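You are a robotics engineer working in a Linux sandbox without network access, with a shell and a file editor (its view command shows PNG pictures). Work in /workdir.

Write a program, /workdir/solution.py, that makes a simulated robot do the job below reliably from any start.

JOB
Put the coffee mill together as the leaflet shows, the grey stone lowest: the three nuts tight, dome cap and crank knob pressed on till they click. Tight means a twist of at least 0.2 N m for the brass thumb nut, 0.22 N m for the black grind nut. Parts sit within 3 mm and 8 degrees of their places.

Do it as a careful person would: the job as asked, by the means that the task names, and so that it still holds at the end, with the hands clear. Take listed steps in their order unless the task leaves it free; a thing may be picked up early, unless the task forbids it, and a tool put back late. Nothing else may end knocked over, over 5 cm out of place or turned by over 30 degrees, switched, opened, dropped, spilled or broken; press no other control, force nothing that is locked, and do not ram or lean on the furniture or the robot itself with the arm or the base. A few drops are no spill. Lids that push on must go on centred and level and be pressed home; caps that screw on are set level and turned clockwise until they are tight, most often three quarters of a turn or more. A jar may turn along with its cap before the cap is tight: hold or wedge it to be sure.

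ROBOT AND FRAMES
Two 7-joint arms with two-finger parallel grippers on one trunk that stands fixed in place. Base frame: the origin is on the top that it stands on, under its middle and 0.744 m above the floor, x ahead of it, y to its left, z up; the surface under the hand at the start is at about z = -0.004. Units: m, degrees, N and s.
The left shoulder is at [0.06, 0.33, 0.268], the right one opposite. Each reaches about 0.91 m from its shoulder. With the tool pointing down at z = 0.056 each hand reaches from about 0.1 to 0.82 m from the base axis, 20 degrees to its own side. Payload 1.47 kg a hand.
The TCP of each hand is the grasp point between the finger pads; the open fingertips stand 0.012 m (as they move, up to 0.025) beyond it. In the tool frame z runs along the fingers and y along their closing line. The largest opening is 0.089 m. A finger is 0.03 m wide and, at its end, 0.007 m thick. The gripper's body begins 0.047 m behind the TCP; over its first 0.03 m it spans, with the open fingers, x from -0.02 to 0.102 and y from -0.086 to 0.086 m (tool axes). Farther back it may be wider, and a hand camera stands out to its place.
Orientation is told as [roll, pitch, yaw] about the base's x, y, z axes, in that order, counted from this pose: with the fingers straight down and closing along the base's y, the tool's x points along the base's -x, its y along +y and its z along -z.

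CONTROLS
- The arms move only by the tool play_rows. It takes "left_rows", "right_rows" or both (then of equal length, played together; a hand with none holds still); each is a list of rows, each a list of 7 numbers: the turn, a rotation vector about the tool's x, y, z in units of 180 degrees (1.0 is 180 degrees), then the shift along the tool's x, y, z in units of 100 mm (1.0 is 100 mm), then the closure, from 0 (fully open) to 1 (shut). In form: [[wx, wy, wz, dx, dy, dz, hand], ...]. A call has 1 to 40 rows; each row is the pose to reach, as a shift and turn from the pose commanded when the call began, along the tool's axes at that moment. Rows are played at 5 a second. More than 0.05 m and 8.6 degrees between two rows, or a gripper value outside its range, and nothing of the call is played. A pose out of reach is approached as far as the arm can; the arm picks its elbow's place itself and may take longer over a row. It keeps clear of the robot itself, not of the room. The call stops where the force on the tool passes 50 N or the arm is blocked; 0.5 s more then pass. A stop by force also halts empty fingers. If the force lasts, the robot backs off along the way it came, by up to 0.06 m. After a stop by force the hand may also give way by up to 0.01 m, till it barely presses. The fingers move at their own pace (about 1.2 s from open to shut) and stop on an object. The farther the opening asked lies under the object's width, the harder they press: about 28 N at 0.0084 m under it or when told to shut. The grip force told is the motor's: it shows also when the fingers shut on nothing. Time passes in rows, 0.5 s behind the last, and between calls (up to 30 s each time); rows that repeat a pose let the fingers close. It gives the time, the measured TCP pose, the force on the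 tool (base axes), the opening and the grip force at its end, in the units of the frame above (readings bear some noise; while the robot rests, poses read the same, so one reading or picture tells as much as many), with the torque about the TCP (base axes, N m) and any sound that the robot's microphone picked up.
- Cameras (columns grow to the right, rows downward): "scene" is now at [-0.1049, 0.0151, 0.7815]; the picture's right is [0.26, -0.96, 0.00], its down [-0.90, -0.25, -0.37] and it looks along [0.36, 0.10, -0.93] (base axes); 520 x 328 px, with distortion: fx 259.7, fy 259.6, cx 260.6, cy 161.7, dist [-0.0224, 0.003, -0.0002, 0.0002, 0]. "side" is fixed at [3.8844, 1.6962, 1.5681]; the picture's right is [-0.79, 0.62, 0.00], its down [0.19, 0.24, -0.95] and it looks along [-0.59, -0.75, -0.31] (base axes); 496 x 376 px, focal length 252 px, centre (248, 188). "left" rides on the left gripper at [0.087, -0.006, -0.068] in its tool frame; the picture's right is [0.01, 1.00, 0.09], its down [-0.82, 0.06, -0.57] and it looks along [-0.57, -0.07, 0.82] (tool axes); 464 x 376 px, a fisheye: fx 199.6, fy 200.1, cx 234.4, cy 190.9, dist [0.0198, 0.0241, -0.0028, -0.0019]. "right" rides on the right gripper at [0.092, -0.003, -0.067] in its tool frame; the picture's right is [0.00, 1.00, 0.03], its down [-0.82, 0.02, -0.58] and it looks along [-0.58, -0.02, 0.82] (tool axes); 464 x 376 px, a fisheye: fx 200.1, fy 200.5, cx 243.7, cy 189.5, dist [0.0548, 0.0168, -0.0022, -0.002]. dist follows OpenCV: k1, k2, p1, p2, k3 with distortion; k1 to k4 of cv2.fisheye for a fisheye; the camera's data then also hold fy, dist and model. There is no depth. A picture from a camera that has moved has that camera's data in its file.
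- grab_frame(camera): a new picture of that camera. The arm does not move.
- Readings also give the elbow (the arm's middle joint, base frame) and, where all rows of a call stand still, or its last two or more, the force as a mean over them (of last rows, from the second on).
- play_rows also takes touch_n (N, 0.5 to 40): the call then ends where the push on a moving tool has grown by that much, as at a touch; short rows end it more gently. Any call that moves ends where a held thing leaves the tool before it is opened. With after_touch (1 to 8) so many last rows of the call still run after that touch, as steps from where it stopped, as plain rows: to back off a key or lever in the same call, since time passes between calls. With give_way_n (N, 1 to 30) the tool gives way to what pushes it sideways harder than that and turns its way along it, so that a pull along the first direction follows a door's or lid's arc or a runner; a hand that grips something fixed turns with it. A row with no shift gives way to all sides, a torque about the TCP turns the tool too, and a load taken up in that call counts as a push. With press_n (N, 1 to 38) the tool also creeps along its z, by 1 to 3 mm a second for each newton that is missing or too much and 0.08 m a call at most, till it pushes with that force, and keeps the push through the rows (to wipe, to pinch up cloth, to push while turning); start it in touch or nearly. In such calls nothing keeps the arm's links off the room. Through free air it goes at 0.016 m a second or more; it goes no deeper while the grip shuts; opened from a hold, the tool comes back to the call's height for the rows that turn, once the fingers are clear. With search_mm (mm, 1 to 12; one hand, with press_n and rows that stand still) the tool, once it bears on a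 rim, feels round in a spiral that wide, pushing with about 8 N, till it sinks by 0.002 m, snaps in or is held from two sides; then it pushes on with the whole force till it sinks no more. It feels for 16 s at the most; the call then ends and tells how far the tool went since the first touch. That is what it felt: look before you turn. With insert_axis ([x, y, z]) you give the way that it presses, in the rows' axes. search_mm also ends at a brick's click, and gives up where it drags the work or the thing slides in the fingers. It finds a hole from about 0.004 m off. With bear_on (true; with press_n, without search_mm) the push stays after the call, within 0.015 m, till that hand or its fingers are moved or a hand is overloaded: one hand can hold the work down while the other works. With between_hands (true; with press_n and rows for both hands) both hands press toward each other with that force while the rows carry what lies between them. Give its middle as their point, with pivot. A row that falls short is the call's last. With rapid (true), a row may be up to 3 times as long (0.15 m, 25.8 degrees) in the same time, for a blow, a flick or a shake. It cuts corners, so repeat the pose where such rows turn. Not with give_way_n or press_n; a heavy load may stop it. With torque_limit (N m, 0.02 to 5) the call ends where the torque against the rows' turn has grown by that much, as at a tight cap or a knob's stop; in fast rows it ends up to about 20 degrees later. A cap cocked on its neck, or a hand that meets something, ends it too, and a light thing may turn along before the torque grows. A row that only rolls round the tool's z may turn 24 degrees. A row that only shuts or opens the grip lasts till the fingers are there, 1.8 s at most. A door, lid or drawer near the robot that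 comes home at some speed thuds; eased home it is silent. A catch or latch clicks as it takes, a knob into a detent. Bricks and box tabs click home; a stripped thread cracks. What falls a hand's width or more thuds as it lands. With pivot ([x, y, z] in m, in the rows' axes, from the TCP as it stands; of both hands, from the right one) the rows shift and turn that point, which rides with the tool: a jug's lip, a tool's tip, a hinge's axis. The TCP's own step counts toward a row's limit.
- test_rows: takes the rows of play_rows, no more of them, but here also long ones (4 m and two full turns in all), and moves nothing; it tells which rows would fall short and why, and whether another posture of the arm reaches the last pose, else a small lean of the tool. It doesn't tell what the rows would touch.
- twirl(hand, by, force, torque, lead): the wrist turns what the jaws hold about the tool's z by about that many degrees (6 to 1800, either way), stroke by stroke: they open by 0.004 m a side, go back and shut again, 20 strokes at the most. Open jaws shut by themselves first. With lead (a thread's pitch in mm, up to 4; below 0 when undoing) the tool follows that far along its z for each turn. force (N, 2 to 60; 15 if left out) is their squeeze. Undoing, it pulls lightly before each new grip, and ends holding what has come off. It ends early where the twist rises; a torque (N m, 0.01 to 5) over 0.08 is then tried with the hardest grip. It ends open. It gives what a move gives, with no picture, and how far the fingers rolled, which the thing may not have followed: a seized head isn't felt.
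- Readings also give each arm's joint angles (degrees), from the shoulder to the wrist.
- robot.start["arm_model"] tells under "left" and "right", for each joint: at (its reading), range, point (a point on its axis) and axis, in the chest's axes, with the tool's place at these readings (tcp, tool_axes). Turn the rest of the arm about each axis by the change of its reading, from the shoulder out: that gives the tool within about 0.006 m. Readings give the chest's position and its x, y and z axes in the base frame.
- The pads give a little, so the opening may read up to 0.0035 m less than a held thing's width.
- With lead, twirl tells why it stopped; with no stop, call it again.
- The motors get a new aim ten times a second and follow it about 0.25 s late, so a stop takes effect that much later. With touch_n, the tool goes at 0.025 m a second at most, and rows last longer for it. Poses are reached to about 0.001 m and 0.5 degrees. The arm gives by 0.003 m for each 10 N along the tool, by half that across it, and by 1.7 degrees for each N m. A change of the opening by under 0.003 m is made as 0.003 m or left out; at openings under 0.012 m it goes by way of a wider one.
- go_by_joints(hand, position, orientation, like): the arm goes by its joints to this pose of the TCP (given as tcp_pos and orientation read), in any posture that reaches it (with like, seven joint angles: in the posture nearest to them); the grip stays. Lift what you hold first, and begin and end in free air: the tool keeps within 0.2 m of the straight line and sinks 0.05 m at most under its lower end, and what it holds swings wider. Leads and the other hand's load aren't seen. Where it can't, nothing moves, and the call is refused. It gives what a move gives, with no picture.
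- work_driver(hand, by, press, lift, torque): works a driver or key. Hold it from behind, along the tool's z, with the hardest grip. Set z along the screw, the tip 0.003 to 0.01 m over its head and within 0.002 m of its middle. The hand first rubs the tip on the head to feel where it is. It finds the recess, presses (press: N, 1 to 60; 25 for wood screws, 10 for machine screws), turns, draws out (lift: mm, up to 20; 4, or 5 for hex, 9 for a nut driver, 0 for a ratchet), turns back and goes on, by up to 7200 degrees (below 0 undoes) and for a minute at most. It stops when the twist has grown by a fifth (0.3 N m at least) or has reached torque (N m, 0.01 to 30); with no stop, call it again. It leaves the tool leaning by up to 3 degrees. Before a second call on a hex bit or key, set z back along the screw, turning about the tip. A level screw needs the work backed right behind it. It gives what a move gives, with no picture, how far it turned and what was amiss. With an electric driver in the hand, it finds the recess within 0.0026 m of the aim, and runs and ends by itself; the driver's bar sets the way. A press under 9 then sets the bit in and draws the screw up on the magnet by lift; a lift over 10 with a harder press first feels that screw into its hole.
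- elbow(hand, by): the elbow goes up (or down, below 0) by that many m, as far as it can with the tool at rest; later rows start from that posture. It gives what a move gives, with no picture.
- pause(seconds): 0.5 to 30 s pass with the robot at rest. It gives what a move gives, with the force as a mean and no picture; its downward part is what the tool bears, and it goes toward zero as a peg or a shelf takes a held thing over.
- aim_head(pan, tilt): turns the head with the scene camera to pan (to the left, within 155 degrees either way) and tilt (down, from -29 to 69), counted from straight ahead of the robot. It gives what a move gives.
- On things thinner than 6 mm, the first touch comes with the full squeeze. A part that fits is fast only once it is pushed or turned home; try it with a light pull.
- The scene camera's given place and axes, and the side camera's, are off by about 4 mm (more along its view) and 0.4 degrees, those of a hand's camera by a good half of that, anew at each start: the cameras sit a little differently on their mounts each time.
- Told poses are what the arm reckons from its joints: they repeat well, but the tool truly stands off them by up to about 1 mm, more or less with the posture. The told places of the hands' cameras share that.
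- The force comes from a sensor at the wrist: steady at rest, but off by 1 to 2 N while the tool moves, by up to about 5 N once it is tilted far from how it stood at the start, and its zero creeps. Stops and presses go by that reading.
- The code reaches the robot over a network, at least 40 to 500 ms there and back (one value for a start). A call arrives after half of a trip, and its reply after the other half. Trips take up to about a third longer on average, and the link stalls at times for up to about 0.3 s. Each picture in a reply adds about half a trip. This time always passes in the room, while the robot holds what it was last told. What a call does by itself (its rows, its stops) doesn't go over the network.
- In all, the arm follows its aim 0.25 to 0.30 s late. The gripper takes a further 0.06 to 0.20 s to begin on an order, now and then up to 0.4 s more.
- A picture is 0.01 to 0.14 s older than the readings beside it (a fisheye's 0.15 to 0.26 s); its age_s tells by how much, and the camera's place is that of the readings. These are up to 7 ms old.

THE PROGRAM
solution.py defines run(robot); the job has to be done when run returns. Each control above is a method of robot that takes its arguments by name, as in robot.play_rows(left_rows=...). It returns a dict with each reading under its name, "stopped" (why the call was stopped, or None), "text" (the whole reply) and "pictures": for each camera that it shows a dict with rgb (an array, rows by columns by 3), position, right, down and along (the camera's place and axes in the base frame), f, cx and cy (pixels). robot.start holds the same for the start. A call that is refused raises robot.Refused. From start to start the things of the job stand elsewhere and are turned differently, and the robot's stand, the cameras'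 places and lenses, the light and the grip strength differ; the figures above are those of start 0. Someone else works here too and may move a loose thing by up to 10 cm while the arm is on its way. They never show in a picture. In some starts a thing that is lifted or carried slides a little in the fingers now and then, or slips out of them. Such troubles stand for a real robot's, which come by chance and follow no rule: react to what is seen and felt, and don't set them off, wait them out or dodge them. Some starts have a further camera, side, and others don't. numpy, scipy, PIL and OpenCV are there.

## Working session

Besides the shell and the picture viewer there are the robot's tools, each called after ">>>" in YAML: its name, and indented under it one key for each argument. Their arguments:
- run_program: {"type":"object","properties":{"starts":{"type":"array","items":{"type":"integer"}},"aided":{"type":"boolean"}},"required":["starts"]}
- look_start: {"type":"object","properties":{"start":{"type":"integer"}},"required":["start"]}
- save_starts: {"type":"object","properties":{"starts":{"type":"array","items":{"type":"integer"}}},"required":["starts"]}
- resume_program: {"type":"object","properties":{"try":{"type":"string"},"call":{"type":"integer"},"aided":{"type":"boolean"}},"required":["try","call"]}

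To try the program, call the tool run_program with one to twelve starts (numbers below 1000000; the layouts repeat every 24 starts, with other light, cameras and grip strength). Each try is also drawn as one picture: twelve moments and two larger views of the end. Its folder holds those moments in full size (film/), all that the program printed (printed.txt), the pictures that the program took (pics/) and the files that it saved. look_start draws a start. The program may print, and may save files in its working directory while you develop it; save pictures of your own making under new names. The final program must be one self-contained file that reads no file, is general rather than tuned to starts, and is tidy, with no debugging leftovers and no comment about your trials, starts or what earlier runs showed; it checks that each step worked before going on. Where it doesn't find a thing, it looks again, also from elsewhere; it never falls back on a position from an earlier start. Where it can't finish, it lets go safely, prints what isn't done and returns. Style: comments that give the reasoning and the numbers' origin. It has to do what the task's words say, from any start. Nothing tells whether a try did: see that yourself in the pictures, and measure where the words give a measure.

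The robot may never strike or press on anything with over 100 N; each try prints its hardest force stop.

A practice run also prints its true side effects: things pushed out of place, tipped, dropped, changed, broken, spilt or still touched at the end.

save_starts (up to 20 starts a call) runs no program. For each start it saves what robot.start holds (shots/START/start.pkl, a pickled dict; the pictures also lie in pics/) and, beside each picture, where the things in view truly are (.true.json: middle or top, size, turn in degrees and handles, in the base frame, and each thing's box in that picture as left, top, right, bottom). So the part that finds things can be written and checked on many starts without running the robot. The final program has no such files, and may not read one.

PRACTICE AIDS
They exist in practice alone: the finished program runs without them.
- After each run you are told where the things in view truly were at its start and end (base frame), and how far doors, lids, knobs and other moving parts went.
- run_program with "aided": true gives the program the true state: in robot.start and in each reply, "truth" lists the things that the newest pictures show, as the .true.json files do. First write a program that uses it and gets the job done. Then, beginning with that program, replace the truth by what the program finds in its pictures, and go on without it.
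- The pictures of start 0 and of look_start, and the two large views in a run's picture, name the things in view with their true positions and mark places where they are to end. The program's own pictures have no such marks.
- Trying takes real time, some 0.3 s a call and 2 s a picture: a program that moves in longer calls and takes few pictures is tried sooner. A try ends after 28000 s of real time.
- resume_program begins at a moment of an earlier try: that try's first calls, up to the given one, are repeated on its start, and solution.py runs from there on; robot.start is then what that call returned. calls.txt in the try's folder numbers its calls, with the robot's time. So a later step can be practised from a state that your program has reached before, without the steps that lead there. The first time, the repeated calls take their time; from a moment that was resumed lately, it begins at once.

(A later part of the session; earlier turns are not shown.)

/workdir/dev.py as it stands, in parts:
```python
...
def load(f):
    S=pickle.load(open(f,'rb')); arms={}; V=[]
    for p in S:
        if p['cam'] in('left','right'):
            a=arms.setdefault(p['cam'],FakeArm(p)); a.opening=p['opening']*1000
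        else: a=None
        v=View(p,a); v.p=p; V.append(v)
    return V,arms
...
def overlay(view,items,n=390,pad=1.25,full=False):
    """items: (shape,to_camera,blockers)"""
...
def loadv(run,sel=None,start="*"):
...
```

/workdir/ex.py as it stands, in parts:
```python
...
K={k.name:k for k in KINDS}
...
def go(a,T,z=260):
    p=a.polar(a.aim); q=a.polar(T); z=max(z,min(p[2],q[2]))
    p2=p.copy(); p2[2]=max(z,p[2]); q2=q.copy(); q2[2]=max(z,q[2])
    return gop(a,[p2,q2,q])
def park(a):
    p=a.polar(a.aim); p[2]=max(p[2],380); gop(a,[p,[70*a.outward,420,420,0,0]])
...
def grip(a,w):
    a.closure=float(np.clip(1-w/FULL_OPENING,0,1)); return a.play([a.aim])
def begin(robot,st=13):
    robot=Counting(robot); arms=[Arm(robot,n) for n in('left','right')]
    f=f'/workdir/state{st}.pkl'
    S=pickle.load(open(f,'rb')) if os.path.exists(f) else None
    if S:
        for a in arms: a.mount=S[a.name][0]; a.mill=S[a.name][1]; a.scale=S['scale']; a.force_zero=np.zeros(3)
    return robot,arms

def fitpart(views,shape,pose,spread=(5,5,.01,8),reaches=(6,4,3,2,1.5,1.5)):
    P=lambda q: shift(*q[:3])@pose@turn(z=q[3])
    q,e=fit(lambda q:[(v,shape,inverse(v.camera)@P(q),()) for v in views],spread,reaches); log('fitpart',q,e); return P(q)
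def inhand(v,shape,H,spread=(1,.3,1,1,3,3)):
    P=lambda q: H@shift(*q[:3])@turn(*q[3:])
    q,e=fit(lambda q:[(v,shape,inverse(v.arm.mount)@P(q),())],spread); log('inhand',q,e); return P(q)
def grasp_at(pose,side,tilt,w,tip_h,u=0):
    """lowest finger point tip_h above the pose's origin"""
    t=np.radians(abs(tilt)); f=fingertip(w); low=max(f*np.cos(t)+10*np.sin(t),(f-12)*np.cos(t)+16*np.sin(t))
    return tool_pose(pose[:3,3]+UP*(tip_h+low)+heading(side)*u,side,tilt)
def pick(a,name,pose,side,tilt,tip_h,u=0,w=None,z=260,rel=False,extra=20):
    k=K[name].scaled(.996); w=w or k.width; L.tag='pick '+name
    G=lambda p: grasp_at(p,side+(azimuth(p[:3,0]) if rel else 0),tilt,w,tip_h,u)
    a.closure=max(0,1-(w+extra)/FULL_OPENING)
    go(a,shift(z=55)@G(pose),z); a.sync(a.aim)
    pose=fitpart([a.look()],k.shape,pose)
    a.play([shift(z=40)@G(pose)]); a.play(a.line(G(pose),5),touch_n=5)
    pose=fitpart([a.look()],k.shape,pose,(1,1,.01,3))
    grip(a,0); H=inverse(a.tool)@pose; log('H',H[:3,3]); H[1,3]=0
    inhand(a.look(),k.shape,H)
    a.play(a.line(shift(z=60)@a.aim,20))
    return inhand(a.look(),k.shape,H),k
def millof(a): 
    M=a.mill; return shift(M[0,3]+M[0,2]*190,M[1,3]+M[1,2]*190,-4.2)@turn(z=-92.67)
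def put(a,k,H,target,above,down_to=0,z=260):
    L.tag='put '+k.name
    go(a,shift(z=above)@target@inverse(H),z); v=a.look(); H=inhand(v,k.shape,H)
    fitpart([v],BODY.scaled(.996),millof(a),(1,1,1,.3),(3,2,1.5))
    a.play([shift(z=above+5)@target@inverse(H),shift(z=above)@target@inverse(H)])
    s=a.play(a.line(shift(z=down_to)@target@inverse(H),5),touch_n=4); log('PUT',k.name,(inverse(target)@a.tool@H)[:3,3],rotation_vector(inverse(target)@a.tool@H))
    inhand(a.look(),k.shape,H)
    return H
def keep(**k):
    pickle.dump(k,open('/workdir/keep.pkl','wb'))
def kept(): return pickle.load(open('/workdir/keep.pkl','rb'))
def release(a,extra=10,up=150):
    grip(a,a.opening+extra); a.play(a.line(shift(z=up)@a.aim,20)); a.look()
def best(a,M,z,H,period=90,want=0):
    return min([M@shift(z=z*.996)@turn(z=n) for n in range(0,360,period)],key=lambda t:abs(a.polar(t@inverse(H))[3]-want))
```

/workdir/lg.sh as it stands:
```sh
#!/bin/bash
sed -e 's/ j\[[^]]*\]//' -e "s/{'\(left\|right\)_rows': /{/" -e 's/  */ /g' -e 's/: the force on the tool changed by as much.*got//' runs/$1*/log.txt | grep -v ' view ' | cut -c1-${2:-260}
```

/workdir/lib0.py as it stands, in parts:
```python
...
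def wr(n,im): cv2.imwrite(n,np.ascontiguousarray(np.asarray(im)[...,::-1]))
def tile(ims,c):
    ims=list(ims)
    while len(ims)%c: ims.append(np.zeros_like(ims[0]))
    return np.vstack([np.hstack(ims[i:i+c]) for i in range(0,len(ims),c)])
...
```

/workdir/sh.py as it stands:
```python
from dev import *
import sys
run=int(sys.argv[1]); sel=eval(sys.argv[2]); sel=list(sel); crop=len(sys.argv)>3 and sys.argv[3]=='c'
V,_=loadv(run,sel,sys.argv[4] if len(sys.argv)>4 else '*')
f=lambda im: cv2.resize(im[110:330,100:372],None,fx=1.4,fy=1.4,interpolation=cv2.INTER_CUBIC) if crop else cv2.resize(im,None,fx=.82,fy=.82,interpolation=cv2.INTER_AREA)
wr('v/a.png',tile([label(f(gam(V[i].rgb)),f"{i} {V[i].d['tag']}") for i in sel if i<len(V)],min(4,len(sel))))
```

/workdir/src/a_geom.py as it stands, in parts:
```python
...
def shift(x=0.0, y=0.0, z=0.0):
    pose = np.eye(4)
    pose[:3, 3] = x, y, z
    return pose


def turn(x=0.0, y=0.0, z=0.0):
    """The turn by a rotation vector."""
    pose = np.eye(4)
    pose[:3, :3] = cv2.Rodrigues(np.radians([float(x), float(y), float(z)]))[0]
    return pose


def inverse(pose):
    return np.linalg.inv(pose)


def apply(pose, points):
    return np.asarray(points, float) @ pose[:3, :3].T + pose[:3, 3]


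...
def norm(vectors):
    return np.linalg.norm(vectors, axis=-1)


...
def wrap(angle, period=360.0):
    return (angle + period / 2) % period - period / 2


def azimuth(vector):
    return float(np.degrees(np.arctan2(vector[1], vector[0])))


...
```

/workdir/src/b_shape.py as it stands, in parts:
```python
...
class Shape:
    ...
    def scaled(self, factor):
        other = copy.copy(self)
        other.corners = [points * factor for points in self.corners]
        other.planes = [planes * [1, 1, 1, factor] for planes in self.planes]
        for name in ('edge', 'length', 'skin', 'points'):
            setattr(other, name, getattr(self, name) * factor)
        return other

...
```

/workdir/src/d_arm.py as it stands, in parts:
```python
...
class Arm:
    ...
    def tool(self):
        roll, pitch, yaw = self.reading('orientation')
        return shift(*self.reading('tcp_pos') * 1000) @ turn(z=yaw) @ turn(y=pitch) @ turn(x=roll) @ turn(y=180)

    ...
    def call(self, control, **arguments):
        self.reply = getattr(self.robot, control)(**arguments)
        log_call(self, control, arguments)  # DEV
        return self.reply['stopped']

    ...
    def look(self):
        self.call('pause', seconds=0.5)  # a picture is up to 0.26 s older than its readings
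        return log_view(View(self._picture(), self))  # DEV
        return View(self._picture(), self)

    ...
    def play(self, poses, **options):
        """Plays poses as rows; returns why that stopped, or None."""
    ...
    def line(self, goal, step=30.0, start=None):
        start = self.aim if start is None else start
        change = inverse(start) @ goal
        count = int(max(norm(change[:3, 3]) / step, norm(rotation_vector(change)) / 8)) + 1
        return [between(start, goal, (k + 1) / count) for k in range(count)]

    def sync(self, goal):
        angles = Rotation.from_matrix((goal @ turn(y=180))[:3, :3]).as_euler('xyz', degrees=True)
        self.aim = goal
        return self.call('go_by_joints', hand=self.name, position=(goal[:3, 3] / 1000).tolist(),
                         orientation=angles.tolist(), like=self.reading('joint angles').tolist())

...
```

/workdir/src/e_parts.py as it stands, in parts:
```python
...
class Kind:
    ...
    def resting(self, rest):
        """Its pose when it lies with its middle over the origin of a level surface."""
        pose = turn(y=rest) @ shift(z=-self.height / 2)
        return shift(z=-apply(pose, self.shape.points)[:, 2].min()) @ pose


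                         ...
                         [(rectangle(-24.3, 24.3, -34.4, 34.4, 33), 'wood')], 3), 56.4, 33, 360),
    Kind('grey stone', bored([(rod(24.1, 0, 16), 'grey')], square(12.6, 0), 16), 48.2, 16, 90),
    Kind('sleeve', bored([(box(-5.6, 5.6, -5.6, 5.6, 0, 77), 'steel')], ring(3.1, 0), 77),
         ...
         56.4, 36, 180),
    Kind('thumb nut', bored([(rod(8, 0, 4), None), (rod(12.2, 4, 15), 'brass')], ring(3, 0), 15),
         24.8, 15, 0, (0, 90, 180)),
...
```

```bash
cd /workdir && ./lg.sh 014 | tail -n +28 | grep -e touch -e '^[a-zA-Z]' -e reach | cut -c1-200; tail -1 runs/014_start13/calls.txt; python sh.py 14 '[8,12,13,14,15,19,20,21,22,26,27,28]'
```

```text
fitpart [ 0.85 -0.27 -0. -0.21] [0.05 0.04 0.01 1.15]
 #43 t337.0 r61 play_rows {9, 'touch_n': 5} p[262. 248.5 22. ] o[ -0.1 -33. 175.2] w67.9 g0.1 F[ 0.2 0.1 -0.1] T[-0.01 0.03 0. ] 
fitpart [ 0.27 0.23 -0. -0.88] [0.09 0.06 0.01 1.97]
H [ 6.13 -0.2 29.22]
inhand [ 0.38 0.04 0.31 0.02 -0.12 0.86] [0.19 0.2 0.05 0.11 0.14 2.19]
inhand [-0.1 -0.4 0.26 -0.05 -0.02 -0.29] [0.14 0.2 0.05 0.11 0.15 2.15]
inhand [-0. -0.32 -0.05 -0. 0.02 0.12] [0.14 0.18 0.05 0.1 0.14 2.09]
fitpart [ 0.11 -0.68 -0.46 -0. ] [0.06 0.04 0.09 0.04]
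 #56 t356.1 r82 play_rows {25, 'touch_n': 4} p[358. 79.9 99.6] o[ 0.1 -32.8 149.8] w47.3 g27.2 F[0.2 0.1 0.4] T[0.01 0.09 0.01] stopped in row 25 (left hand)
PUT white stone [-0.25 -0.1 0.43] [-0.15 0.05 0.11]
inhand [ 0.38 0.09 0.02 0.05 -0.39 -0.36] [0.15 0.18 0.06 0.12 0.15 2.18]
fitpart [ 0.91 -0.33 -0. 4.39] [0.05 0.04 0.01 4.18]
 #68 t370.6 r95 play_rows {9, 'touch_n': 5} p[417. 325.4 34.1] o[ -0.2 -33. 170.1] w77.2 g0.0 F[ 0.1 0.2 -0.2] T[-0.02 0.03 0. ] 
fitpart [-0.68 0.22 0. 2.29] [0.12 0.05 0.01 2.43]
H [11.91 0.52 38.29]
inhand [ 0.38 -0.51 0.07 -0.71 -0.74 1.07] [0.17 0.1 0.04 0.12 0.09 2.6 ]
inhand [ 0.65 -0.62 0.06 -0.53 -0.93 1.21] [0.14 0.08 0.04 0.11 0.08 2.38]
inhand [ 0.01 -0.06 0.07 0.31 0.07 -0.54] [0.14 0.09 0.04 0.11 0.09 2.57]
fitpart [ 0.74 -0.72 -0.19 -0.13] [0.08 0.04 0.1 0.05]
 #81 t390.1 r119 play_rows {28, 'touch_n': 4} p[358.7 85.3 94. ] o[ -0.1 -33.9 -180. ] w55.6 g27.8 F[0.2 0.5 0.2] T[-0.08 0.02 0.03] stopped in row 28 (left hand)
PUT casing [-0.11 -0.19 0.13] [-0.04 0.02 -0.02]
inhand [-0.6 0.14 0.24 0.13 0.56 -0.78] [0.19 0.08 0.04 0.12 0.09 2.7 ]
fitpart [ 0.59 -0.39 0. -0.61] [0.04 0.05 0.01 0.04]
 #93 t405.4 r133 play_rows {8, 'touch_n': 5} p[548.3 432.4 41. ] o[ 0.3 0. -173.6] w76.4 g0.1 F[0. 0.2 0.1] T[-0.04 0. -0.01] 
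fitpart [-0.12 -0.51 0. -0.06] [0.04 0.04 0.01 0.05]
H [ 0.12 0.36 45.6 ]
inhand [ 0.73 0.48 1. 0.29 0.31 -0.11] [0.06 0.06 0.06 0.12 0.06 0.05]
inhand [ 0.16 0.09 0.95 -1.36 -0.25 0.22] [0.05 0.05 0.06 0.08 0.06 0.05]
inhand [ 0.1 -0.01 0.04 -0.12 0.12 -0.05] [0.05 0.05 0.06 0.08 0.06 0.04]
fitpart [ 1.14 -0.64 1.04 -0.19] [0.04 0.06 0.16 0.04]
 #106 t424.2 r153 play_rows {21, 'touch_n': 4} p[346.6 85.4 141.1] o[ 0.1 1.3 177.3] w57.6 g27.6 F[ 0.1 0.2 -2.1] T[-0.03 0.02 -0.02] stopped in row 21 (left hand)
PUT hopper [ 0.12 -0.31 5.09] [-0.18 -0.02 0.07]
inhand [ 0.02 -0.04 -0.05 0.01 0.01 -0.03] [0.05 0.06 0.07 0.08 0.06 0.05]
283 429.6 s grab_frame
```

View /workdir/v/a.png

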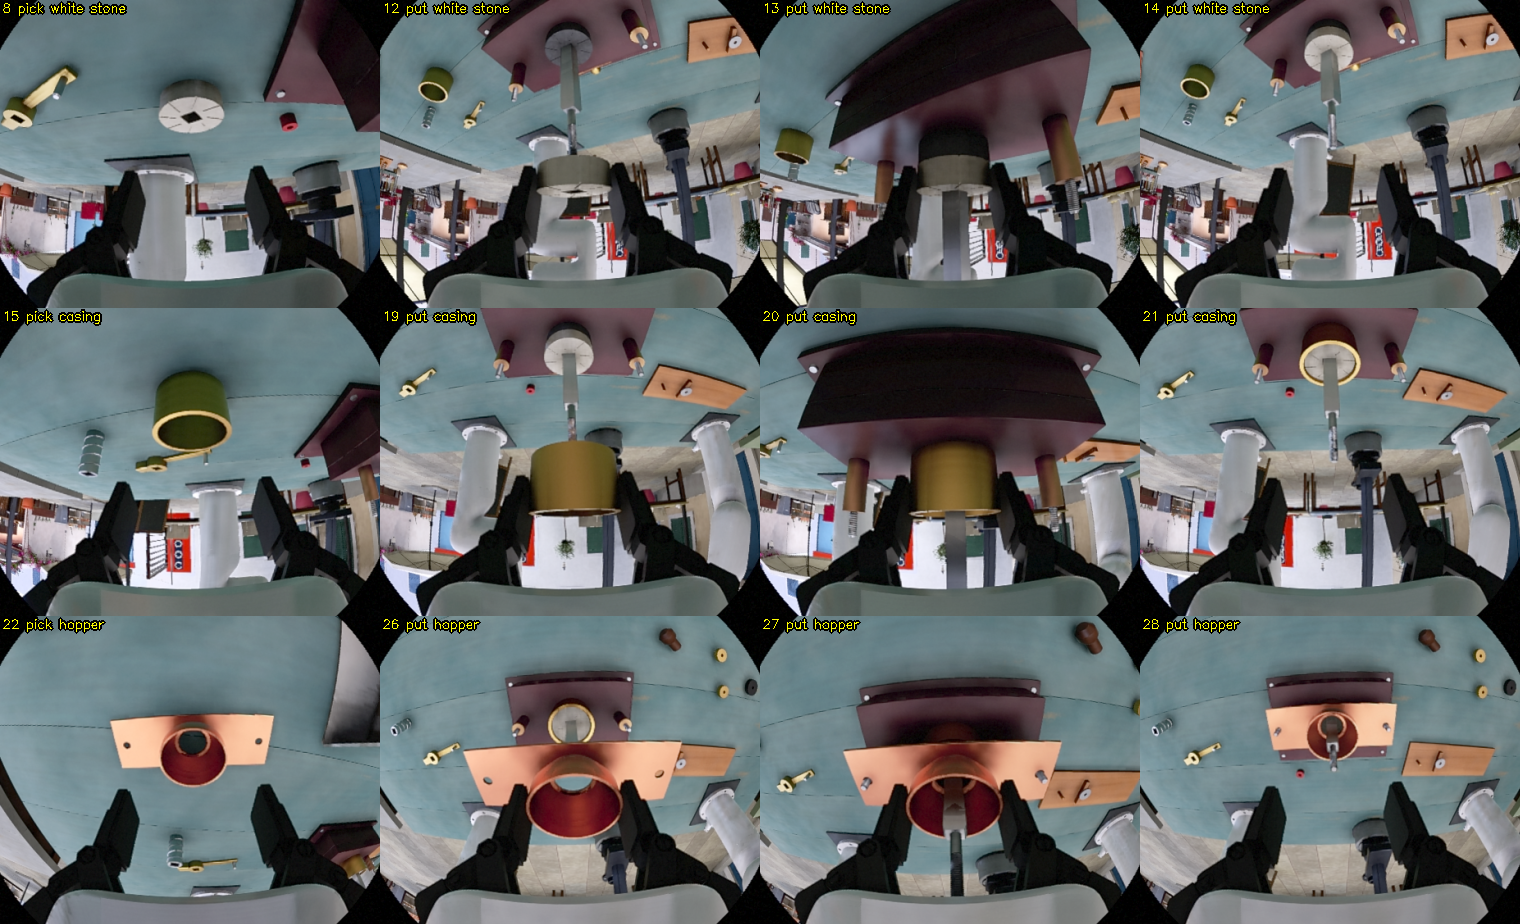

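```bash
cd /workdir && cat > solution.py <<'EOF'
import sys; sys.path.insert(0,'/workdir')
from ex import *
def run(robot):
    robot,arms=begin(robot); a,b=arms; M=millof(b); b.sync(b.aim)
    H,k=pick(b,'thumb nut',shift(380,-213,-4.2),-20,0,4)
    H=put(b,k,H,best(b,M@shift(67.7),98.5,H,5,want=-100),22,-1,z=280)
    for i in range(3):
        b.call('twirl',hand='right',by=180,lead=1.0,torque=.3); log(b.reply['text'][-700:] if i==0 else ''); b.look()
    b.call('twirl',hand='right',by=1800,lead=1.0,torque=.3); b.look()
EOF
```

```text
(no output)
```

>>> resume_program:
  try: "014_start13"
  call: 283

```text
start 13: the program crashed; ended at 454 s after 23 calls; force stops 0; side effects: mill nut0 is still touched; picture: runs/015_start13/film.png
truly, at the start (base frame, m): grounds drawer middle [0.449, 0.181, 0.012], turned 174.0 degrees; grey bed stone middle [0.362, 0.251, 0.004], turned 77.0 degrees; white runner stone middle [0.251, 0.25, 0.004], turned -66.0 degrees; square drive sleeve middle [0.242, -0.075, 0.042], turned 142.0 degrees; stone casing middle [0.406, 0.327, 0.014], turned -112.0 degrees; copper hopper middle [0.548, 0.433, 0.014], turned -83.0 degrees; feed worm middle [0.379, 0.443, 0.02], turned 173.0 degrees; mill crank middle [0.291, 0.379, 0.006], turned -77.0 degrees; thrust washer middle [0.224, -0.138, 0.013], turned -83.0 degrees; red spacer middle [0.219, 0.16, 0.002], turned -18.0 degrees; brass thumb nut middle [0.38, -0.213, 0.003], turned 147.0 degrees; brass thumb nut middle [0.448, -0.195, 0.003], turned 64.0 degrees; black grind nut middle [0.398, -0.304, 0.002], turned -38.0 degrees; dome cap middle [0.609, -0.18, 0.004], turned -12.0 degrees; crank knob middle [0.46, -0.083, 0.009], turned -127.0 degrees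; leaflet middle [0.685, 0.098, 0.123], turned -81.0 degrees
truly, at the end (base frame, m): 
Traceback (most recent call last):
  File "solution.py", line 6, in run
    H=put(b,k,H,best(b,M@shift(67.7),98.5,H,5,want=-100),22,-1,z=280)
  File "/workdir/ex.py", line 62, in put
    a.play([shift(z=above+5)@target@inverse(H),shift(z=above)@target@inverse(H)])
    ~~~~~~^^^^^^^^^^^^^^^^^^^^^^^^^^^^^^^^^^^^^^^^^^^^^^^^^^^^^^^^^^^^^^^^^^^^^^^
  File "/workdir/src/d_arm.py", line 103, in play
    stopped = self.call('play_rows', **{f'{self.name}_rows': np.array(rows).tolist()}, **options)
  File "/workdir/src/d_arm.py", line 49, in call
    self.reply = getattr(self.robot, control)(**arguments)
                 ~~~~~~~~~~~~~~~~~~~~~~~~~~~~^^^^^^^^^^^^^
  File "/workdir/src/devlog.py", line 13, in g
    L.calls+=1; r=f(**k); L.truth=r.get('truth'); return r
                  ~^^^^^
Refused: row 1 steps farther than a row can; nothing moved
```

```bash
cd /workdir && ./lg.sh 015 600 | grep -e touch -e '^[a-zA-Z]' -e reach -e twirl; tail -1 runs/015_start13/calls.txt; python sh.py 15 '[0,3,4,5,6,7,8,9]' c
```

```text
fitpart [-0.41 -0.39 0. 0.56] [0.08 0.08 0.01 3.76]
 #11 t442.7 r10 play_rows {9, 'touch_n': 5} p[ 379.8 -213.3 24.8] o[ 0. -0.1 160. ] w44.4 g0.0 F[-0.1 -0.1 -0.5] T[ 0. -0.02 0.02] 
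fitpart [-0.14 -0.21 -0. -0.05] [0.06 0.05 0.01 2.08]
H [-0.01 0.56 29.1 ]
inhand [-1.46 0.35 -1.02 0.12 1.93 0.14] [0.42 0.19 0.37 0.57 0.56 2.48]
inhand [-1.67 0.48 -1.25 0.15 1.87 0.06] [0.38 0.18 0.34 0.56 0.53 2.44]
 #20 t452.2 r20 play_rows {16} p[355.1 -1.8 279.3] o[ -0.9 -0.1 133.2] w24.0 g27.6 F[ 3.1 -14. -1.3] T[1.12 0.19 0.22] right hand out of reach, approached as far as the arm can: row 12 (row 12: the arm would meet the other arm; short by 0.015 m and 2.0 degrees)
inhand [-0.57 0.32 -0.61 0.32 -0.01 -0.45] [0.4 0.18 0.37 0.57 0.55 2.45]
fitpart [-0.11 -0.83 -0.86 0.01] [0.07 0.1 0.29 0.06]
305 453.5 s grab_frame
```

View /workdir/v/a.png

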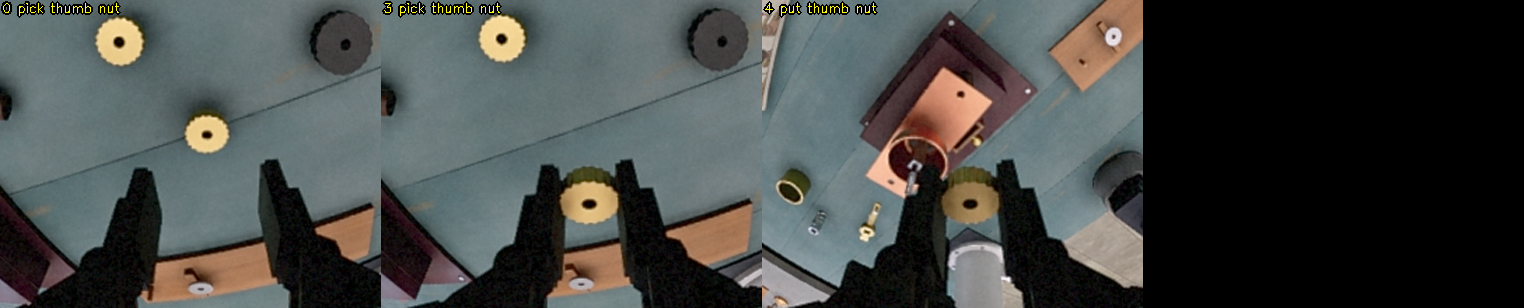

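```bash
cd /workdir && sed -i 's/M=millof(b); b.sync/M=millof(b); park(a); b.sync/' solution.py
```

```text
(no output)
```

>>> resume_program:
  try: "014_start13"
  call: 283

```text
start 13: the program ran to its end; ended at 584 s after 39 calls; force stops 0; side effects: the hand isn't clear of mill hopper; picture: runs/016_start13/film.png
truly, at the start (base frame, m): grounds drawer middle [0.449, 0.181, 0.012], turned 174.0 degrees; grey bed stone middle [0.362, 0.251, 0.004], turned 77.0 degrees; white runner stone middle [0.251, 0.25, 0.004], turned -66.0 degrees; square drive sleeve middle [0.242, -0.075, 0.042], turned 142.0 degrees; stone casing middle [0.406, 0.327, 0.014], turned -112.0 degrees; copper hopper middle [0.548, 0.433, 0.014], turned -83.0 degrees; feed worm middle [0.379, 0.443, 0.02], turned 173.0 degrees; mill crank middle [0.291, 0.379, 0.006], turned -77.0 degrees; thrust washer middle [0.224, -0.138, 0.013], turned -83.0 degrees; red spacer middle [0.219, 0.16, 0.002], turned -18.0 degrees; brass thumb nut middle [0.38, -0.213, 0.003], turned 147.0 degrees; brass thumb nut middle [0.448, -0.195, 0.003], turned 64.0 degrees; black grind nut middle [0.398, -0.304, 0.002], turned -38.0 degrees; dome cap middle [0.609, -0.18, 0.004], turned -12.0 degrees; crank knob middle [0.46, -0.083, 0.009], turned -127.0 degrees; leaflet middle [0.685, 0.098, 0.123], turned -81.0 degrees
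truly, at the end (base frame, m):
```

```bash
cd /workdir && ./lg.sh 016 600 | tail -n +12| grep -e touch -e '^[a-zA-Z]' -e reach -e twirl; tail -1 runs/016_start13/calls.txt; python sh.py 16 '[0,3,4,5,6,7,8,9]' c
```

```text
inhand [-1.81 0.43 -1.04 -0.24 1.86 -0.51] [0.36 0.19 0.33 0.55 0.5 2.42]
inhand [-0.68 0.22 -0.68 -0.13 0.51 -0.09] [0.4 0.19 0.38 0.58 0.56 2.47]
fitpart [-0.59 -0.57 -0.31 0.05] [0.05 0.05 0.14 0.04]
 #25 t462.8 r29 play_rows {5, 'touch_n': 4} p[346.2 16.1 140.1] o[ -1.1 1.8 131. ] w23.2 g27.5 F[-0.5 -0.4 -0.1] T[-0.01 -0.02 0.02] stopped in row 3 (right hand)
PUT thumb nut [ 0.35 0.21 15.31] [-0.14 0.24 -0.11]
inhand [-0.47 0.2 -0.35 0.27 1.46 0.27] [0.38 0.19 0.37 0.62 0.57 2.5 ]
 #28 t480.1 r47 twirl {'by': 180, 'lead': 1.0, 'torque': 0.3} p[346.6 16.2 141.4] o[ -1.5 2. 130.8] w35.2 g0.1 F[-0.1 -0.1 -0.7] T[-0.01 -0.01 0. ] fingers rolled: 180.0 | strokes: 2
left_ft_torque: [-0.04, 0.04, -0.01]
left_opening: 0.0679
left_grip_force: 0.1
left_joint angles: [-28.2, -11.0, -36.0, 94.3, -6.5, 94.7, 5.9]
left_elbow: [0.0332, 0.35, 0.5639]
right_tcp_pos: [0.3466, 0.0162, 0.1414]
right_orientation: [-1.5, 2.0, 130.8]
right_wrist_force: [-0.1, -0.1, -0.7]
right_mean force: [-0.27, 0.15, -0.57]
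right_ft_torque: [-0.01, -0.01, 0.0]
right_opening: 0.0352
right_grip_force: 0.1
right_joint angles: [4.9, 2.9, 46.6, 130.1, -6.0, 46.9, 104.7]
right_elbow: [0.107, -0.2878, 0.5589]
chest position: [0.0001, -0.0, 0.2679]
chest axes: [[1.0, 0.0, 0.0], [0.0, 1.0, 0.0], [0.0, 0.0, 1.0]]
head pan, tilt: [3.8, 58.3]
fingers rolled: 180.0
strokes: 2
 #31 t503.3 r69 twirl {'by': 180, 'lead': 1.0, 'torque': 0.3} p[346.1 15.3 141.9] o[ -2.2 2.3 130.8] w55.2 g0.0 F[-0.6 -0.3 -0.6] T[ 0.03 -0.09 0.01] fingers rolled: 180.0 | strokes: 2
 #34 t521.1 r88 twirl {'by': 180, 'lead': 1.0, 'torque': 0.3} p[346.7 14.8 143.6] o[ -1.8 2.1 130.6] w35.2 g0.1 F[-0.2 -0.2 -0.7] T[ 0.02 -0.03 0.01] fingers rolled: 180.0 | strokes: 2
 #37 t582.8 r154 twirl {'by': 1800, 'lead': 1.0, 'torque': 0.3} p[344.7 13.9 145.7] o[-2.5 0.6 80.1] w35.2 g0.0 F[-0.4 0. -0.7] T[ 0. -0.05 0.01] fingers rolled: 950.0 | strokes: 6
322 584.0 s grab_frame
```

View /workdir/v/a.png

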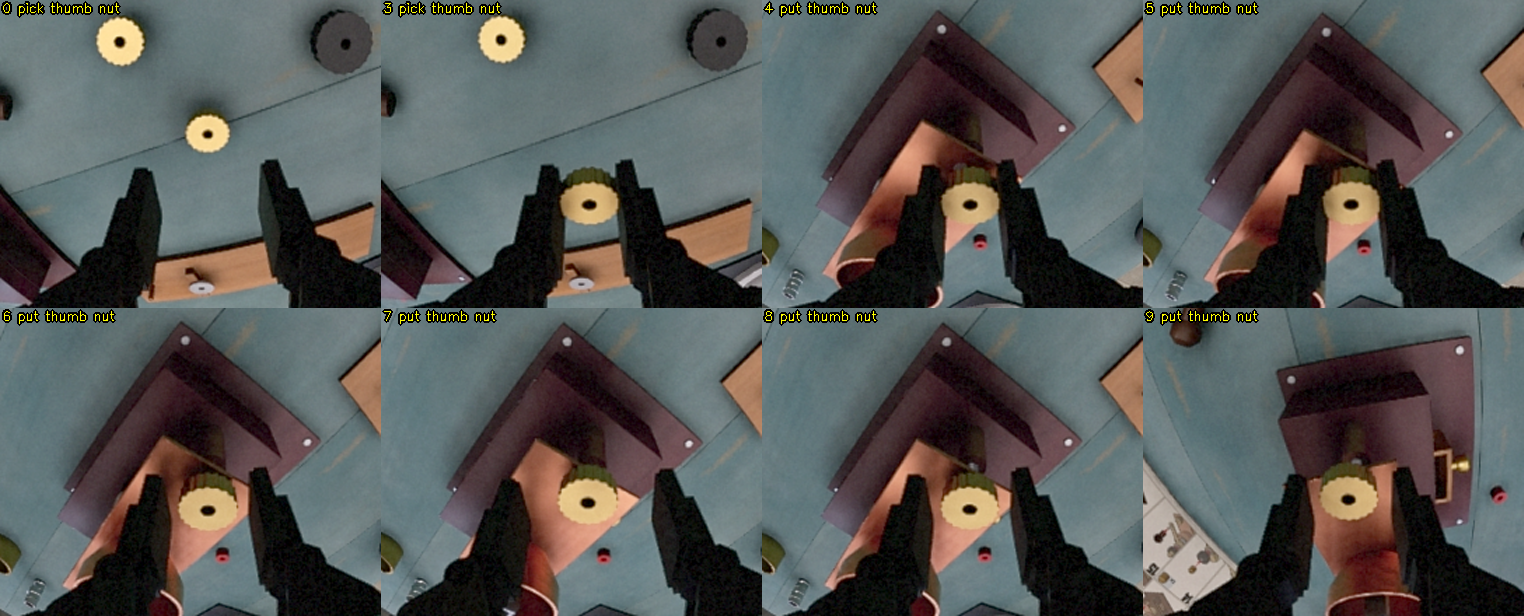

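```bash
cd /workdir && cat > t8.py <<'EOF'
from dev import *
from ex import *
V,arms=loadv(16); a=arms['right']; S=pickle.load(open('state13.pkl','rb')); a.mill=S['right'][1]; M=millof(a)
k=K['thumb nut'].scaled(.996); ims=[]
for i in (5,6,7,8,9):
    p=fitpart([V[i]],k.shape,M@shift(67.7,0,113),(3,3,3,.01)); print(i,(inverse(M)@p)[:3,3],(inverse(M)@V[i].tool)[:3,3])
    if i!=8: ims.append(overlay(V[i],[(k.shape,inverse(V[i].camera)@p,())],500,1.5))
p=fitpart([V[0],V[1]],k.shape,shift(380,-213,-4.2))
for i in (0,1): ims.append(overlay(V[i],[(k.shape,inverse(V[i].camera)@p,())],500,1.5))
wr('v/a.png',tile(ims,3))
EOF
python t8.py; ls runs/016_start13/film
```

```text
fitpart [ 0.74 -0.21  0.61  0.  ] [0.24 0.31 0.43 0.01]
5 [ 67.87   0.75 113.61] [ 69.12   1.35 144.27]
fitpart [ 1.91 -0.97  2.25  0.  ] [0.16 0.22 0.3  0.01]
6 [ 68.58   1.95 115.25] [ 69.05   1.61 145.87]
fitpart [-1.31  2.69 -1.1  -0.  ] [0.42 0.51 0.82 0.01]
7 [ 65.07  -1.43 111.9 ] [ 69.91   1.3  146.4 ]
fitpart [ 1.37 -1.28  2.11  0.  ] [0.17 0.24 0.33 0.01]
8 [ 68.92   1.43 115.11] [ 70.52   1.79 147.84]
fitpart [ 1.15 -5.35  1.77  0.  ] [0.08 0.25 0.3  0.01]
9 [ 72.99   1.4  114.77] [ 71.33  -0.14 150.04]
fitpart [-0.27 -0.35 -0.   -0.33] [0.05 0.05 0.01 2.32]
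00_428s.png
01_428s.png
02_451s.png
03_451s.png
04_480s.png
05_480s.png
06_521s.png
07_521s.png
08_583s.png
09_583s.png
10_584s.png
11_584s.png
```

View /workdir/v/a.png

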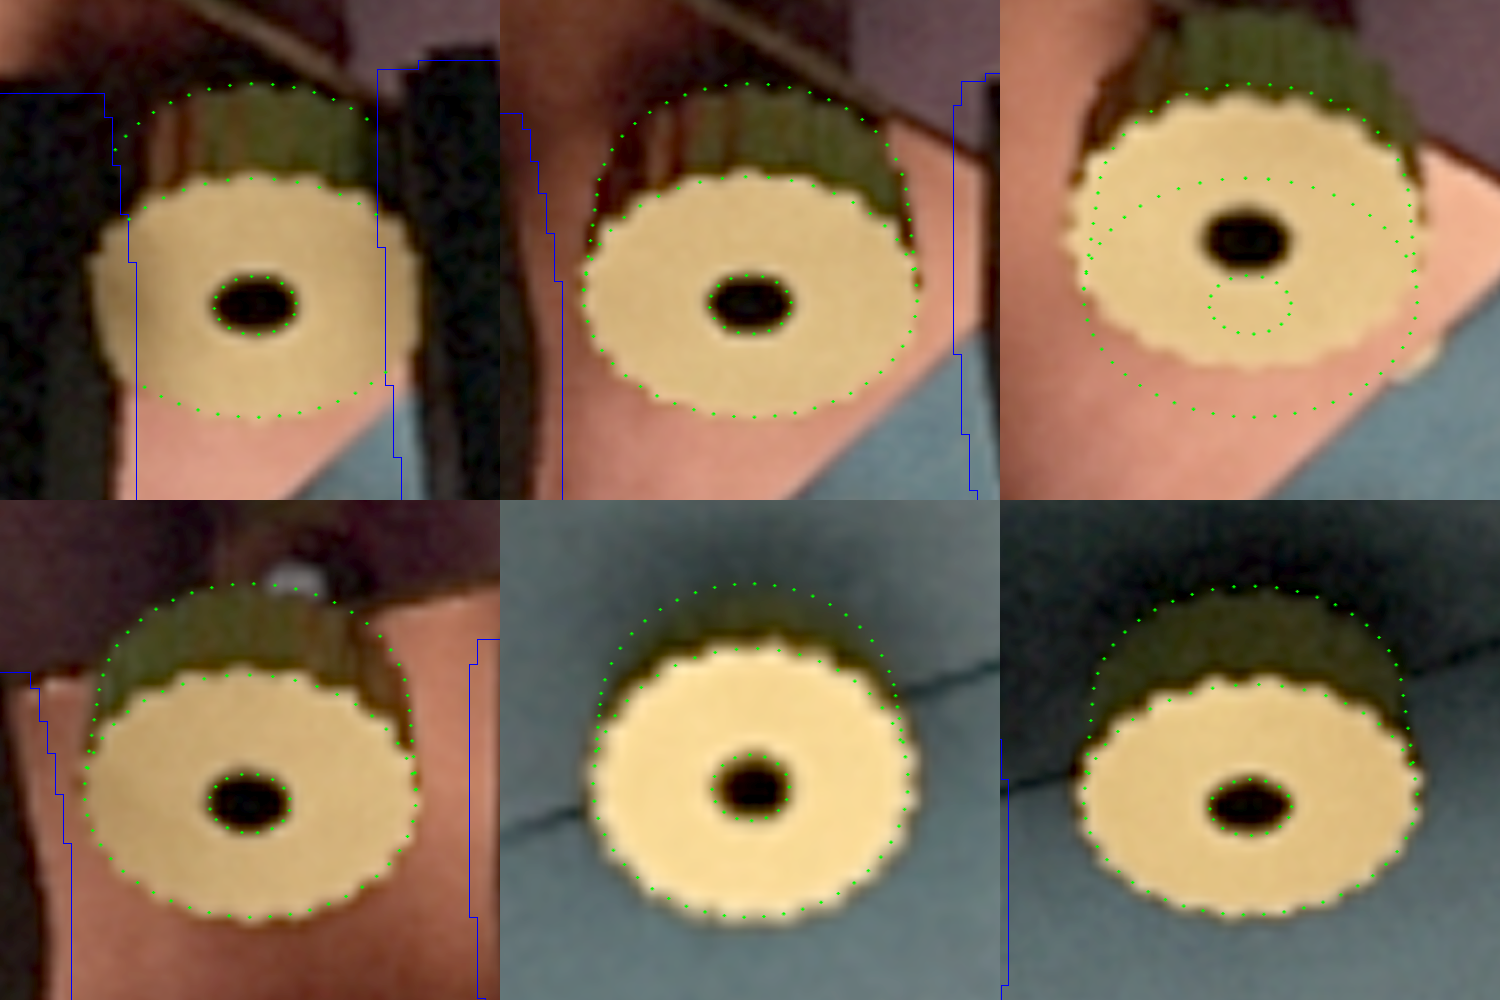

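```bash
cd /workdir && python - <<'EOF'
s=open('ex.py').read()
s=s.replace("log('inhand',q,e); return P(q)","log('inhand',q,e); return P(q) if np.ptp(shape.points,axis=0).max()>40 else H")
open('ex.py','w').write(s)
EOF
sed -i 's/rod(12.2, 4, 15)/rod(12.45, 4, 15)/' src/e_parts.py
cat > solution.py <<'EOF'
import sys; sys.path.insert(0,'/workdir')
from ex import *
import traceback
def run(robot):
    robot,arms=begin(robot); a,b=arms; M=millof(a); N=millof(b)
    def where(name,near):
        T=[t for t in robot.grab_frame(camera='scene')['truth'] if t['name']==name]
        return shift(*(min([np.array(t['centre'][:2])*1000 for t in T],key=lambda c:norm(c-near)) if T else near),-4.2)
    H,k=pick(a,'grey stone',where('grey bed stone',(362,251))@turn(z=77),20,33,1.5,10)
    H=put(a,k,H,best(a,M,60,H,want=38),140,-1); release(a); park(a)
    H,k=pick(b,'sleeve',shift(242,-75,3.8)@turn(z=142),-90,0,57,rel=True)
    H=put(b,k,H,best(b,N,76,H),122,-1); release(b,up=70); park(b); a.sync(a.aim)
    H,k=pick(a,'white stone',where('white runner stone',(251,250))@turn(z=-66),-5,33,1.5,10)
    H=put(a,k,H,best(a,M,76,H,want=38),122,-1); release(a,up=130)
    H,k=pick(a,'casing',where('stone casing',(406,327)),-10,33,15,10)
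    H=put(a,k,H,best(a,M,60,H,5,want=38),138,-1); release(a,up=130)
    H,k=pick(a,'hopper',shift(548,433,-4.2)@turn(z=-83),90,0,28,rel=True)
    H=put(a,k,H,best(a,M,96,H,180),102,-1); release(a,up=100); park(a); b.sync(b.aim)
    H,k=pick(b,'thumb nut',where('brass thumb nut',(380,-213)),-20,0,5)
    H=put(b,k,H,best(b,N@shift(67.7),98.5,H,5,want=-100),22,-1,z=280)
    b.call('twirl',hand='right',by=180,lead=1.0,torque=.3); b.look()
    b.call('twirl',hand='right',by=1800,lead=1.0,torque=.3); b.look(); b.aim=b.tool
    b.closure=1-b.opening/88.8; release(b,4,120); b.sync(b.aim)
    H,k=pick(b,'thumb nut',where('brass thumb nut',(448,-195)),-20,0,5)
    H=put(b,k,H,best(b,N@shift(-67.7),98.5,H,5,want=100),22,-1,z=280)
    for i in range(8):
        T=b.aim
        s=b.play([T@turn(z=15*(n+1)) for n in range(8)],press_n=4,torque_limit=.3); b.look()
        if s: break
        grip(b,35); T=shift(z=b.tool[2,3]-T[2,3])@T; b.play([T@turn(z=120-20*(n+1)) for n in range(6)],rapid=True); grip(b,0)
    release(b,10,120); park(b)
    robot.grab_frame(camera='scene')
EOF
```

```text
(no output)
```

>>> resume_program:
  try: "009_start13"
  call: 108
  aided: true

```text
start 13: the program crashed; ended at 392 s after 156 calls; force stops 0; side effects: none; picture: runs/017_start13/film.png
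truly, at the start (base frame, m): grounds drawer middle [0.449, 0.181, 0.012], turned 174.0 degrees; grey bed stone middle [0.362, 0.251, 0.004], turned 77.0 degrees; white runner stone middle [0.251, 0.25, 0.004], turned -66.0 degrees; square drive sleeve middle [0.242, -0.075, 0.042], turned 142.0 degrees; stone casing middle [0.406, 0.327, 0.014], turned -112.0 degrees; copper hopper middle [0.548, 0.433, 0.014], turned -83.0 degrees; feed worm middle [0.379, 0.443, 0.02], turned 173.0 degrees; mill crank middle [0.291, 0.379, 0.006], turned -77.0 degrees; thrust washer middle [0.224, -0.138, 0.013], turned -83.0 degrees; red spacer middle [0.219, 0.16, 0.002], turned -18.0 degrees; brass thumb nut middle [0.38, -0.213, 0.003], turned 147.0 degrees; brass thumb nut middle [0.448, -0.195, 0.003], turned 64.0 degrees; black grind nut middle [0.398, -0.304, 0.002], turned -38.0 degrees; dome cap middle [0.609, -0.18, 0.004], turned -12.0 degrees; crank knob middle [0.46, -0.083, 0.009], turned -127.0 degrees; leaflet middle [0.685, 0.098, 0.123], turned -81.0 degrees
truly, at the end (base frame, m): grounds drawer middle [0.449, 0.181, 0.012], turned 174.0 degrees; white runner stone middle [0.348, 0.085, 0.079], turned -84.0 degrees; square drive sleeve middle [0.348, 0.085, 0.11], turned -176.0 degrees; stone casing middle [0.348, 0.086, 0.073], turned -98.0 degrees; copper hopper middle [0.348, 0.086, 0.109], turned -92.0 degrees; feed worm middle [0.379, 0.443, 0.02], turned 173.0 degrees; mill crank middle [0.291, 0.379, 0.006], turned -77.0 degrees; thrust washer middle [0.224, -0.138, 0.013], turned -83.0 degrees; red spacer middle [0.219, 0.16, 0.002], turned -18.0 degrees; brass thumb nut middle [0.353, -0.279, 0.003], turned 136.0 degrees; brass thumb nut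 middle [0.448, -0.195, 0.003], turned 64.0 degrees; black grind nut middle [0.398, -0.304, 0.002], turned -38.0 degrees; dome cap middle [0.609, -0.18, 0.004], turned -12.0 degrees; crank knob middle [0.46, -0.083, 0.009], turned -127.0 degrees; parts board middle [0.219, -0.184, 0.009], turned -96.0 degrees; coffee pot middle [0.688, -0.438, 0.095], turned -153.0 degrees
Traceback (most recent call last):
  File "solution.py", line 20, in run
    H=put(b,k,H,best(b,N@shift(67.7),98.5,H,5,want=-100),22,-1,z=280)
  File "/workdir/ex.py", line 62, in put
    a.play([shift(z=above+5)@target@inverse(H),shift(z=above)@target@inverse(H)])
    ~~~~~~^^^^^^^^^^^^^^^^^^^^^^^^^^^^^^^^^^^^^^^^^^^^^^^^^^^^^^^^^^^^^^^^^^^^^^^
  File "/workdir/src/d_arm.py", line 103, in play
    stopped = self.call('play_rows', **{f'{self.name}_rows': np.array(rows).tolist()}, **options)
  File "/workdir/src/d_arm.py", line 49, in call
    self.reply = getattr(self.robot, control)(**arguments)
                 ~~~~~~~~~~~~~~~~~~~~~~~~~~~~^^^^^^^^^^^^^
  File "/workdir/src/devlog.py", line 13, in g
    L.calls+=1; r=f(**k); L.truth=r.get('truth'); return r
                  ~^^^^^
Refused: row 1 steps farther than a row can; nothing moved
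```

```bash
cd /workdir && ./lg.sh 017 420 | grep -e PUT -e reach -e twirl -e press_n; tail -1 runs/017_start13/calls.txt; grep -c view runs/017*/log.txt
```

```text
PUT grey stone [-0.32 -0.02 0.25] [-0.14 0.04 -0.09]
PUT sleeve [-0.33 -0.39 89.3 ] [ 0.12 0.1 -0.04]
PUT white stone [ 0.01 0.08 75.7 ] [-0.01 -0.08 -0.29]
PUT casing [-0.32 -0.27 32.15] [-0.21 0.21 -0.01]
PUT hopper [-0.4 -0.21 0.66] [-0.17 0.08 0.12]
263 392.2 s grab_frame
40
```

```bash
cd /workdir && ./lg.sh 017 300 | grep -B4 -A2 -e 'PUT sleeve' | cut -c1-220; python - <<'EOF'
s=open('ex.py').read()
s=s.replace("""    pose=fitpart([a.look()],k.shape,pose)
""","""    v=a.look()
    if name not in('drawer','crank'):
        T=[t for t in L.truth or [] if all(w in t['name'] for w in name.split())]
        if T:
            t=min(T,key=lambda t:norm(np.array(t['centre'][:2])*1000-pose[:2,3])); c=np.array(t['centre'][:2])*1000
            if norm(c-pose[:2,3])>4:
                log('MOVED',t); pose=shift(*c,pose[2,3])@turn(z=t['yaw']); go(a,shift(z=55)@G(pose),100); v=a.look()
    pose=fitpart([v],k.shape,pose)
""")
s=s.replace("""    inhand(a.look(),k.shape,H)
    return H""","""    inhand(a.look(),k.shape,H)
    for i in range(3):
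        if (inverse(target)@a.tool@H)[2,3]<ok: break
        a.play([a.aim]*3,press_n=6,search_mm=3,insert_axis=(a.aim[:3,:3].T@-UP).tolist()); log('SEARCH',(inverse(target)@a.tool@H)[:3,3])
        a.play(a.line(shift(z=down_to-(inverse(target)@a.tool@H)[2,3])@a.aim,5),touch_n=5); log('PUT',k.name,(inverse(target)@a.tool@H)[:3,3])
        inhand(a.look(),k.shape,H)
    return H""").replace("down_to=0,z=260","down_to=0,z=260,ok=8")
open('ex.py','w').write(s)
s=open('solution.py').read().replace('z=280)','z=280,ok=14.5)')
s=s.replace("    robot.grab_frame(camera='scene')\n","""    a.sync(a.aim)
    def show(): log('TRUTH',[(t['name'],t['centre'],t['yaw'],t['tilt']) for t in robot.grab_frame(camera='scene')['truth'] if t['centre'][2]>.05 and t['name'] not in('leaflet','coffee pot','pestle')])
    def sleeve(): return M@turn(z=wrap([t['yaw'] for t in robot.grab_frame(camera='scene')['truth'] if 'sleeve' in t['name']][0]+92.7,90))
    show(); S=sleeve()
    H,k=pick(a,'worm',where('feed worm',(379,443))@turn(z=173),0,0,40)
    H=put(a,k,H,best(a,S,92,H),106,-1); release(a,up=80)
    H,k=pick(a,'crank',shift(291,379,-4.2)@turn(z=-77)@shift(-23.5),0,0,2,rel=True)
    H=put(a,k,H,S@shift(z=140*.996),58,-3); release(a,up=80); park(a); show(); b.sync(b.aim)
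    H,k=pick(b,'washer',shift(224,-138,11.8),-96+180,0,-3)
    H=put(b,k,H,best(b,N,154,H,5),44,-1); release(b,up=60)
    H,k=pick(b,'spacer',shift(219,160,-4.2),150,0,2)
    H=put(b,k,H,best(b,N,157,H,5),41,-1); release(b,up=60)
    H,k=pick(b,'grind nut',shift(398,-304,-4.2),0,0,2)
    H=put(b,k,H,best(b,N,169,H,5),29,-1,ok=22)
    b.call('twirl',hand='right',by=1800,lead=1.0,torque=.3); b.look(); b.aim=b.tool
    b.closure=1-b.opening/88.8; release(b,4,80); b.sync(b.aim)
    H,k=pick(b,'cap',shift(609,-180,-4.2),-90,0,3); show()
    H=put(b,k,H,best(b,N,182,H,5),16,-1,ok=9.3)
    for f in (10,20,35): b.play([b.aim]*10,press_n=f); b.look()
    release(b,up=80); b.sync(b.aim)
    k=K['knob'].scaled(.996); P=shift(460,-83,-4.2)@turn(z=53)@k.resting(78); L.tag='knob'
    G=lambda P: grasp_at(shift(*apply(P,[0,0,28.5])[:2],-4.2),azimuth(P[:3,2])+180,-45,28,3,-10)
    b.closure=.45; go(b,shift(z=55)@G(P)); P=fitpart([b.look()],k.shape,P,(5,5,.01,.01))
    robot.grab_frame(camera='scene')
""")
s=s[:s.index("    k=K['knob']")]+"    park(b); show()\n"
open('solution.py','w').write(s)
EOF
```

```text
inhand [ 0.06 -0.25 -0.22 -0.36 -0.01 -0.68] [0.29 0.25 0.47 0.35 0.24 1.99]
fitpart [ 0.57 0.3 -1.12 0.11] [0.06 0.07 0.22 0.06]
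 #49 t248.1 r65 play_rows {2} p[348.3 86.2 275.6] o[ 0.1 -0.9 -90.4] w12.0 g27.3 F[ 0.2 0.2 -0.8] T[-0.04 0.04 0. ] 
 #50 t250.4 r68 play_rows {25, 'touch_n': 4} p[348.2 86.7 242.6] o[ 0.1 -0.9 -90.4] w12.0 g27.9 F[ 0.1 0.3 -0.7] T[-0.01 0.03 0. ] stopped in row 9 (right hand)
PUT sleeve [-0.33 -0.39 89.3 ] [ 0.12 0.1 -0.04]
inhand [ 0.16 -0.04 0.32 0.26 -0.17 0.71] [0.28 0.25 0.46 0.34 0.22 1.93]
 #53 t253.0 r71 play_rows {1} p[347.4 85.7 243.1] o[ 0.1 -0.9 -90.4] w22.3 g0.0 F[ 0.1 0.2 -0.3] T[-0.04 0.02 -0.01] 
```

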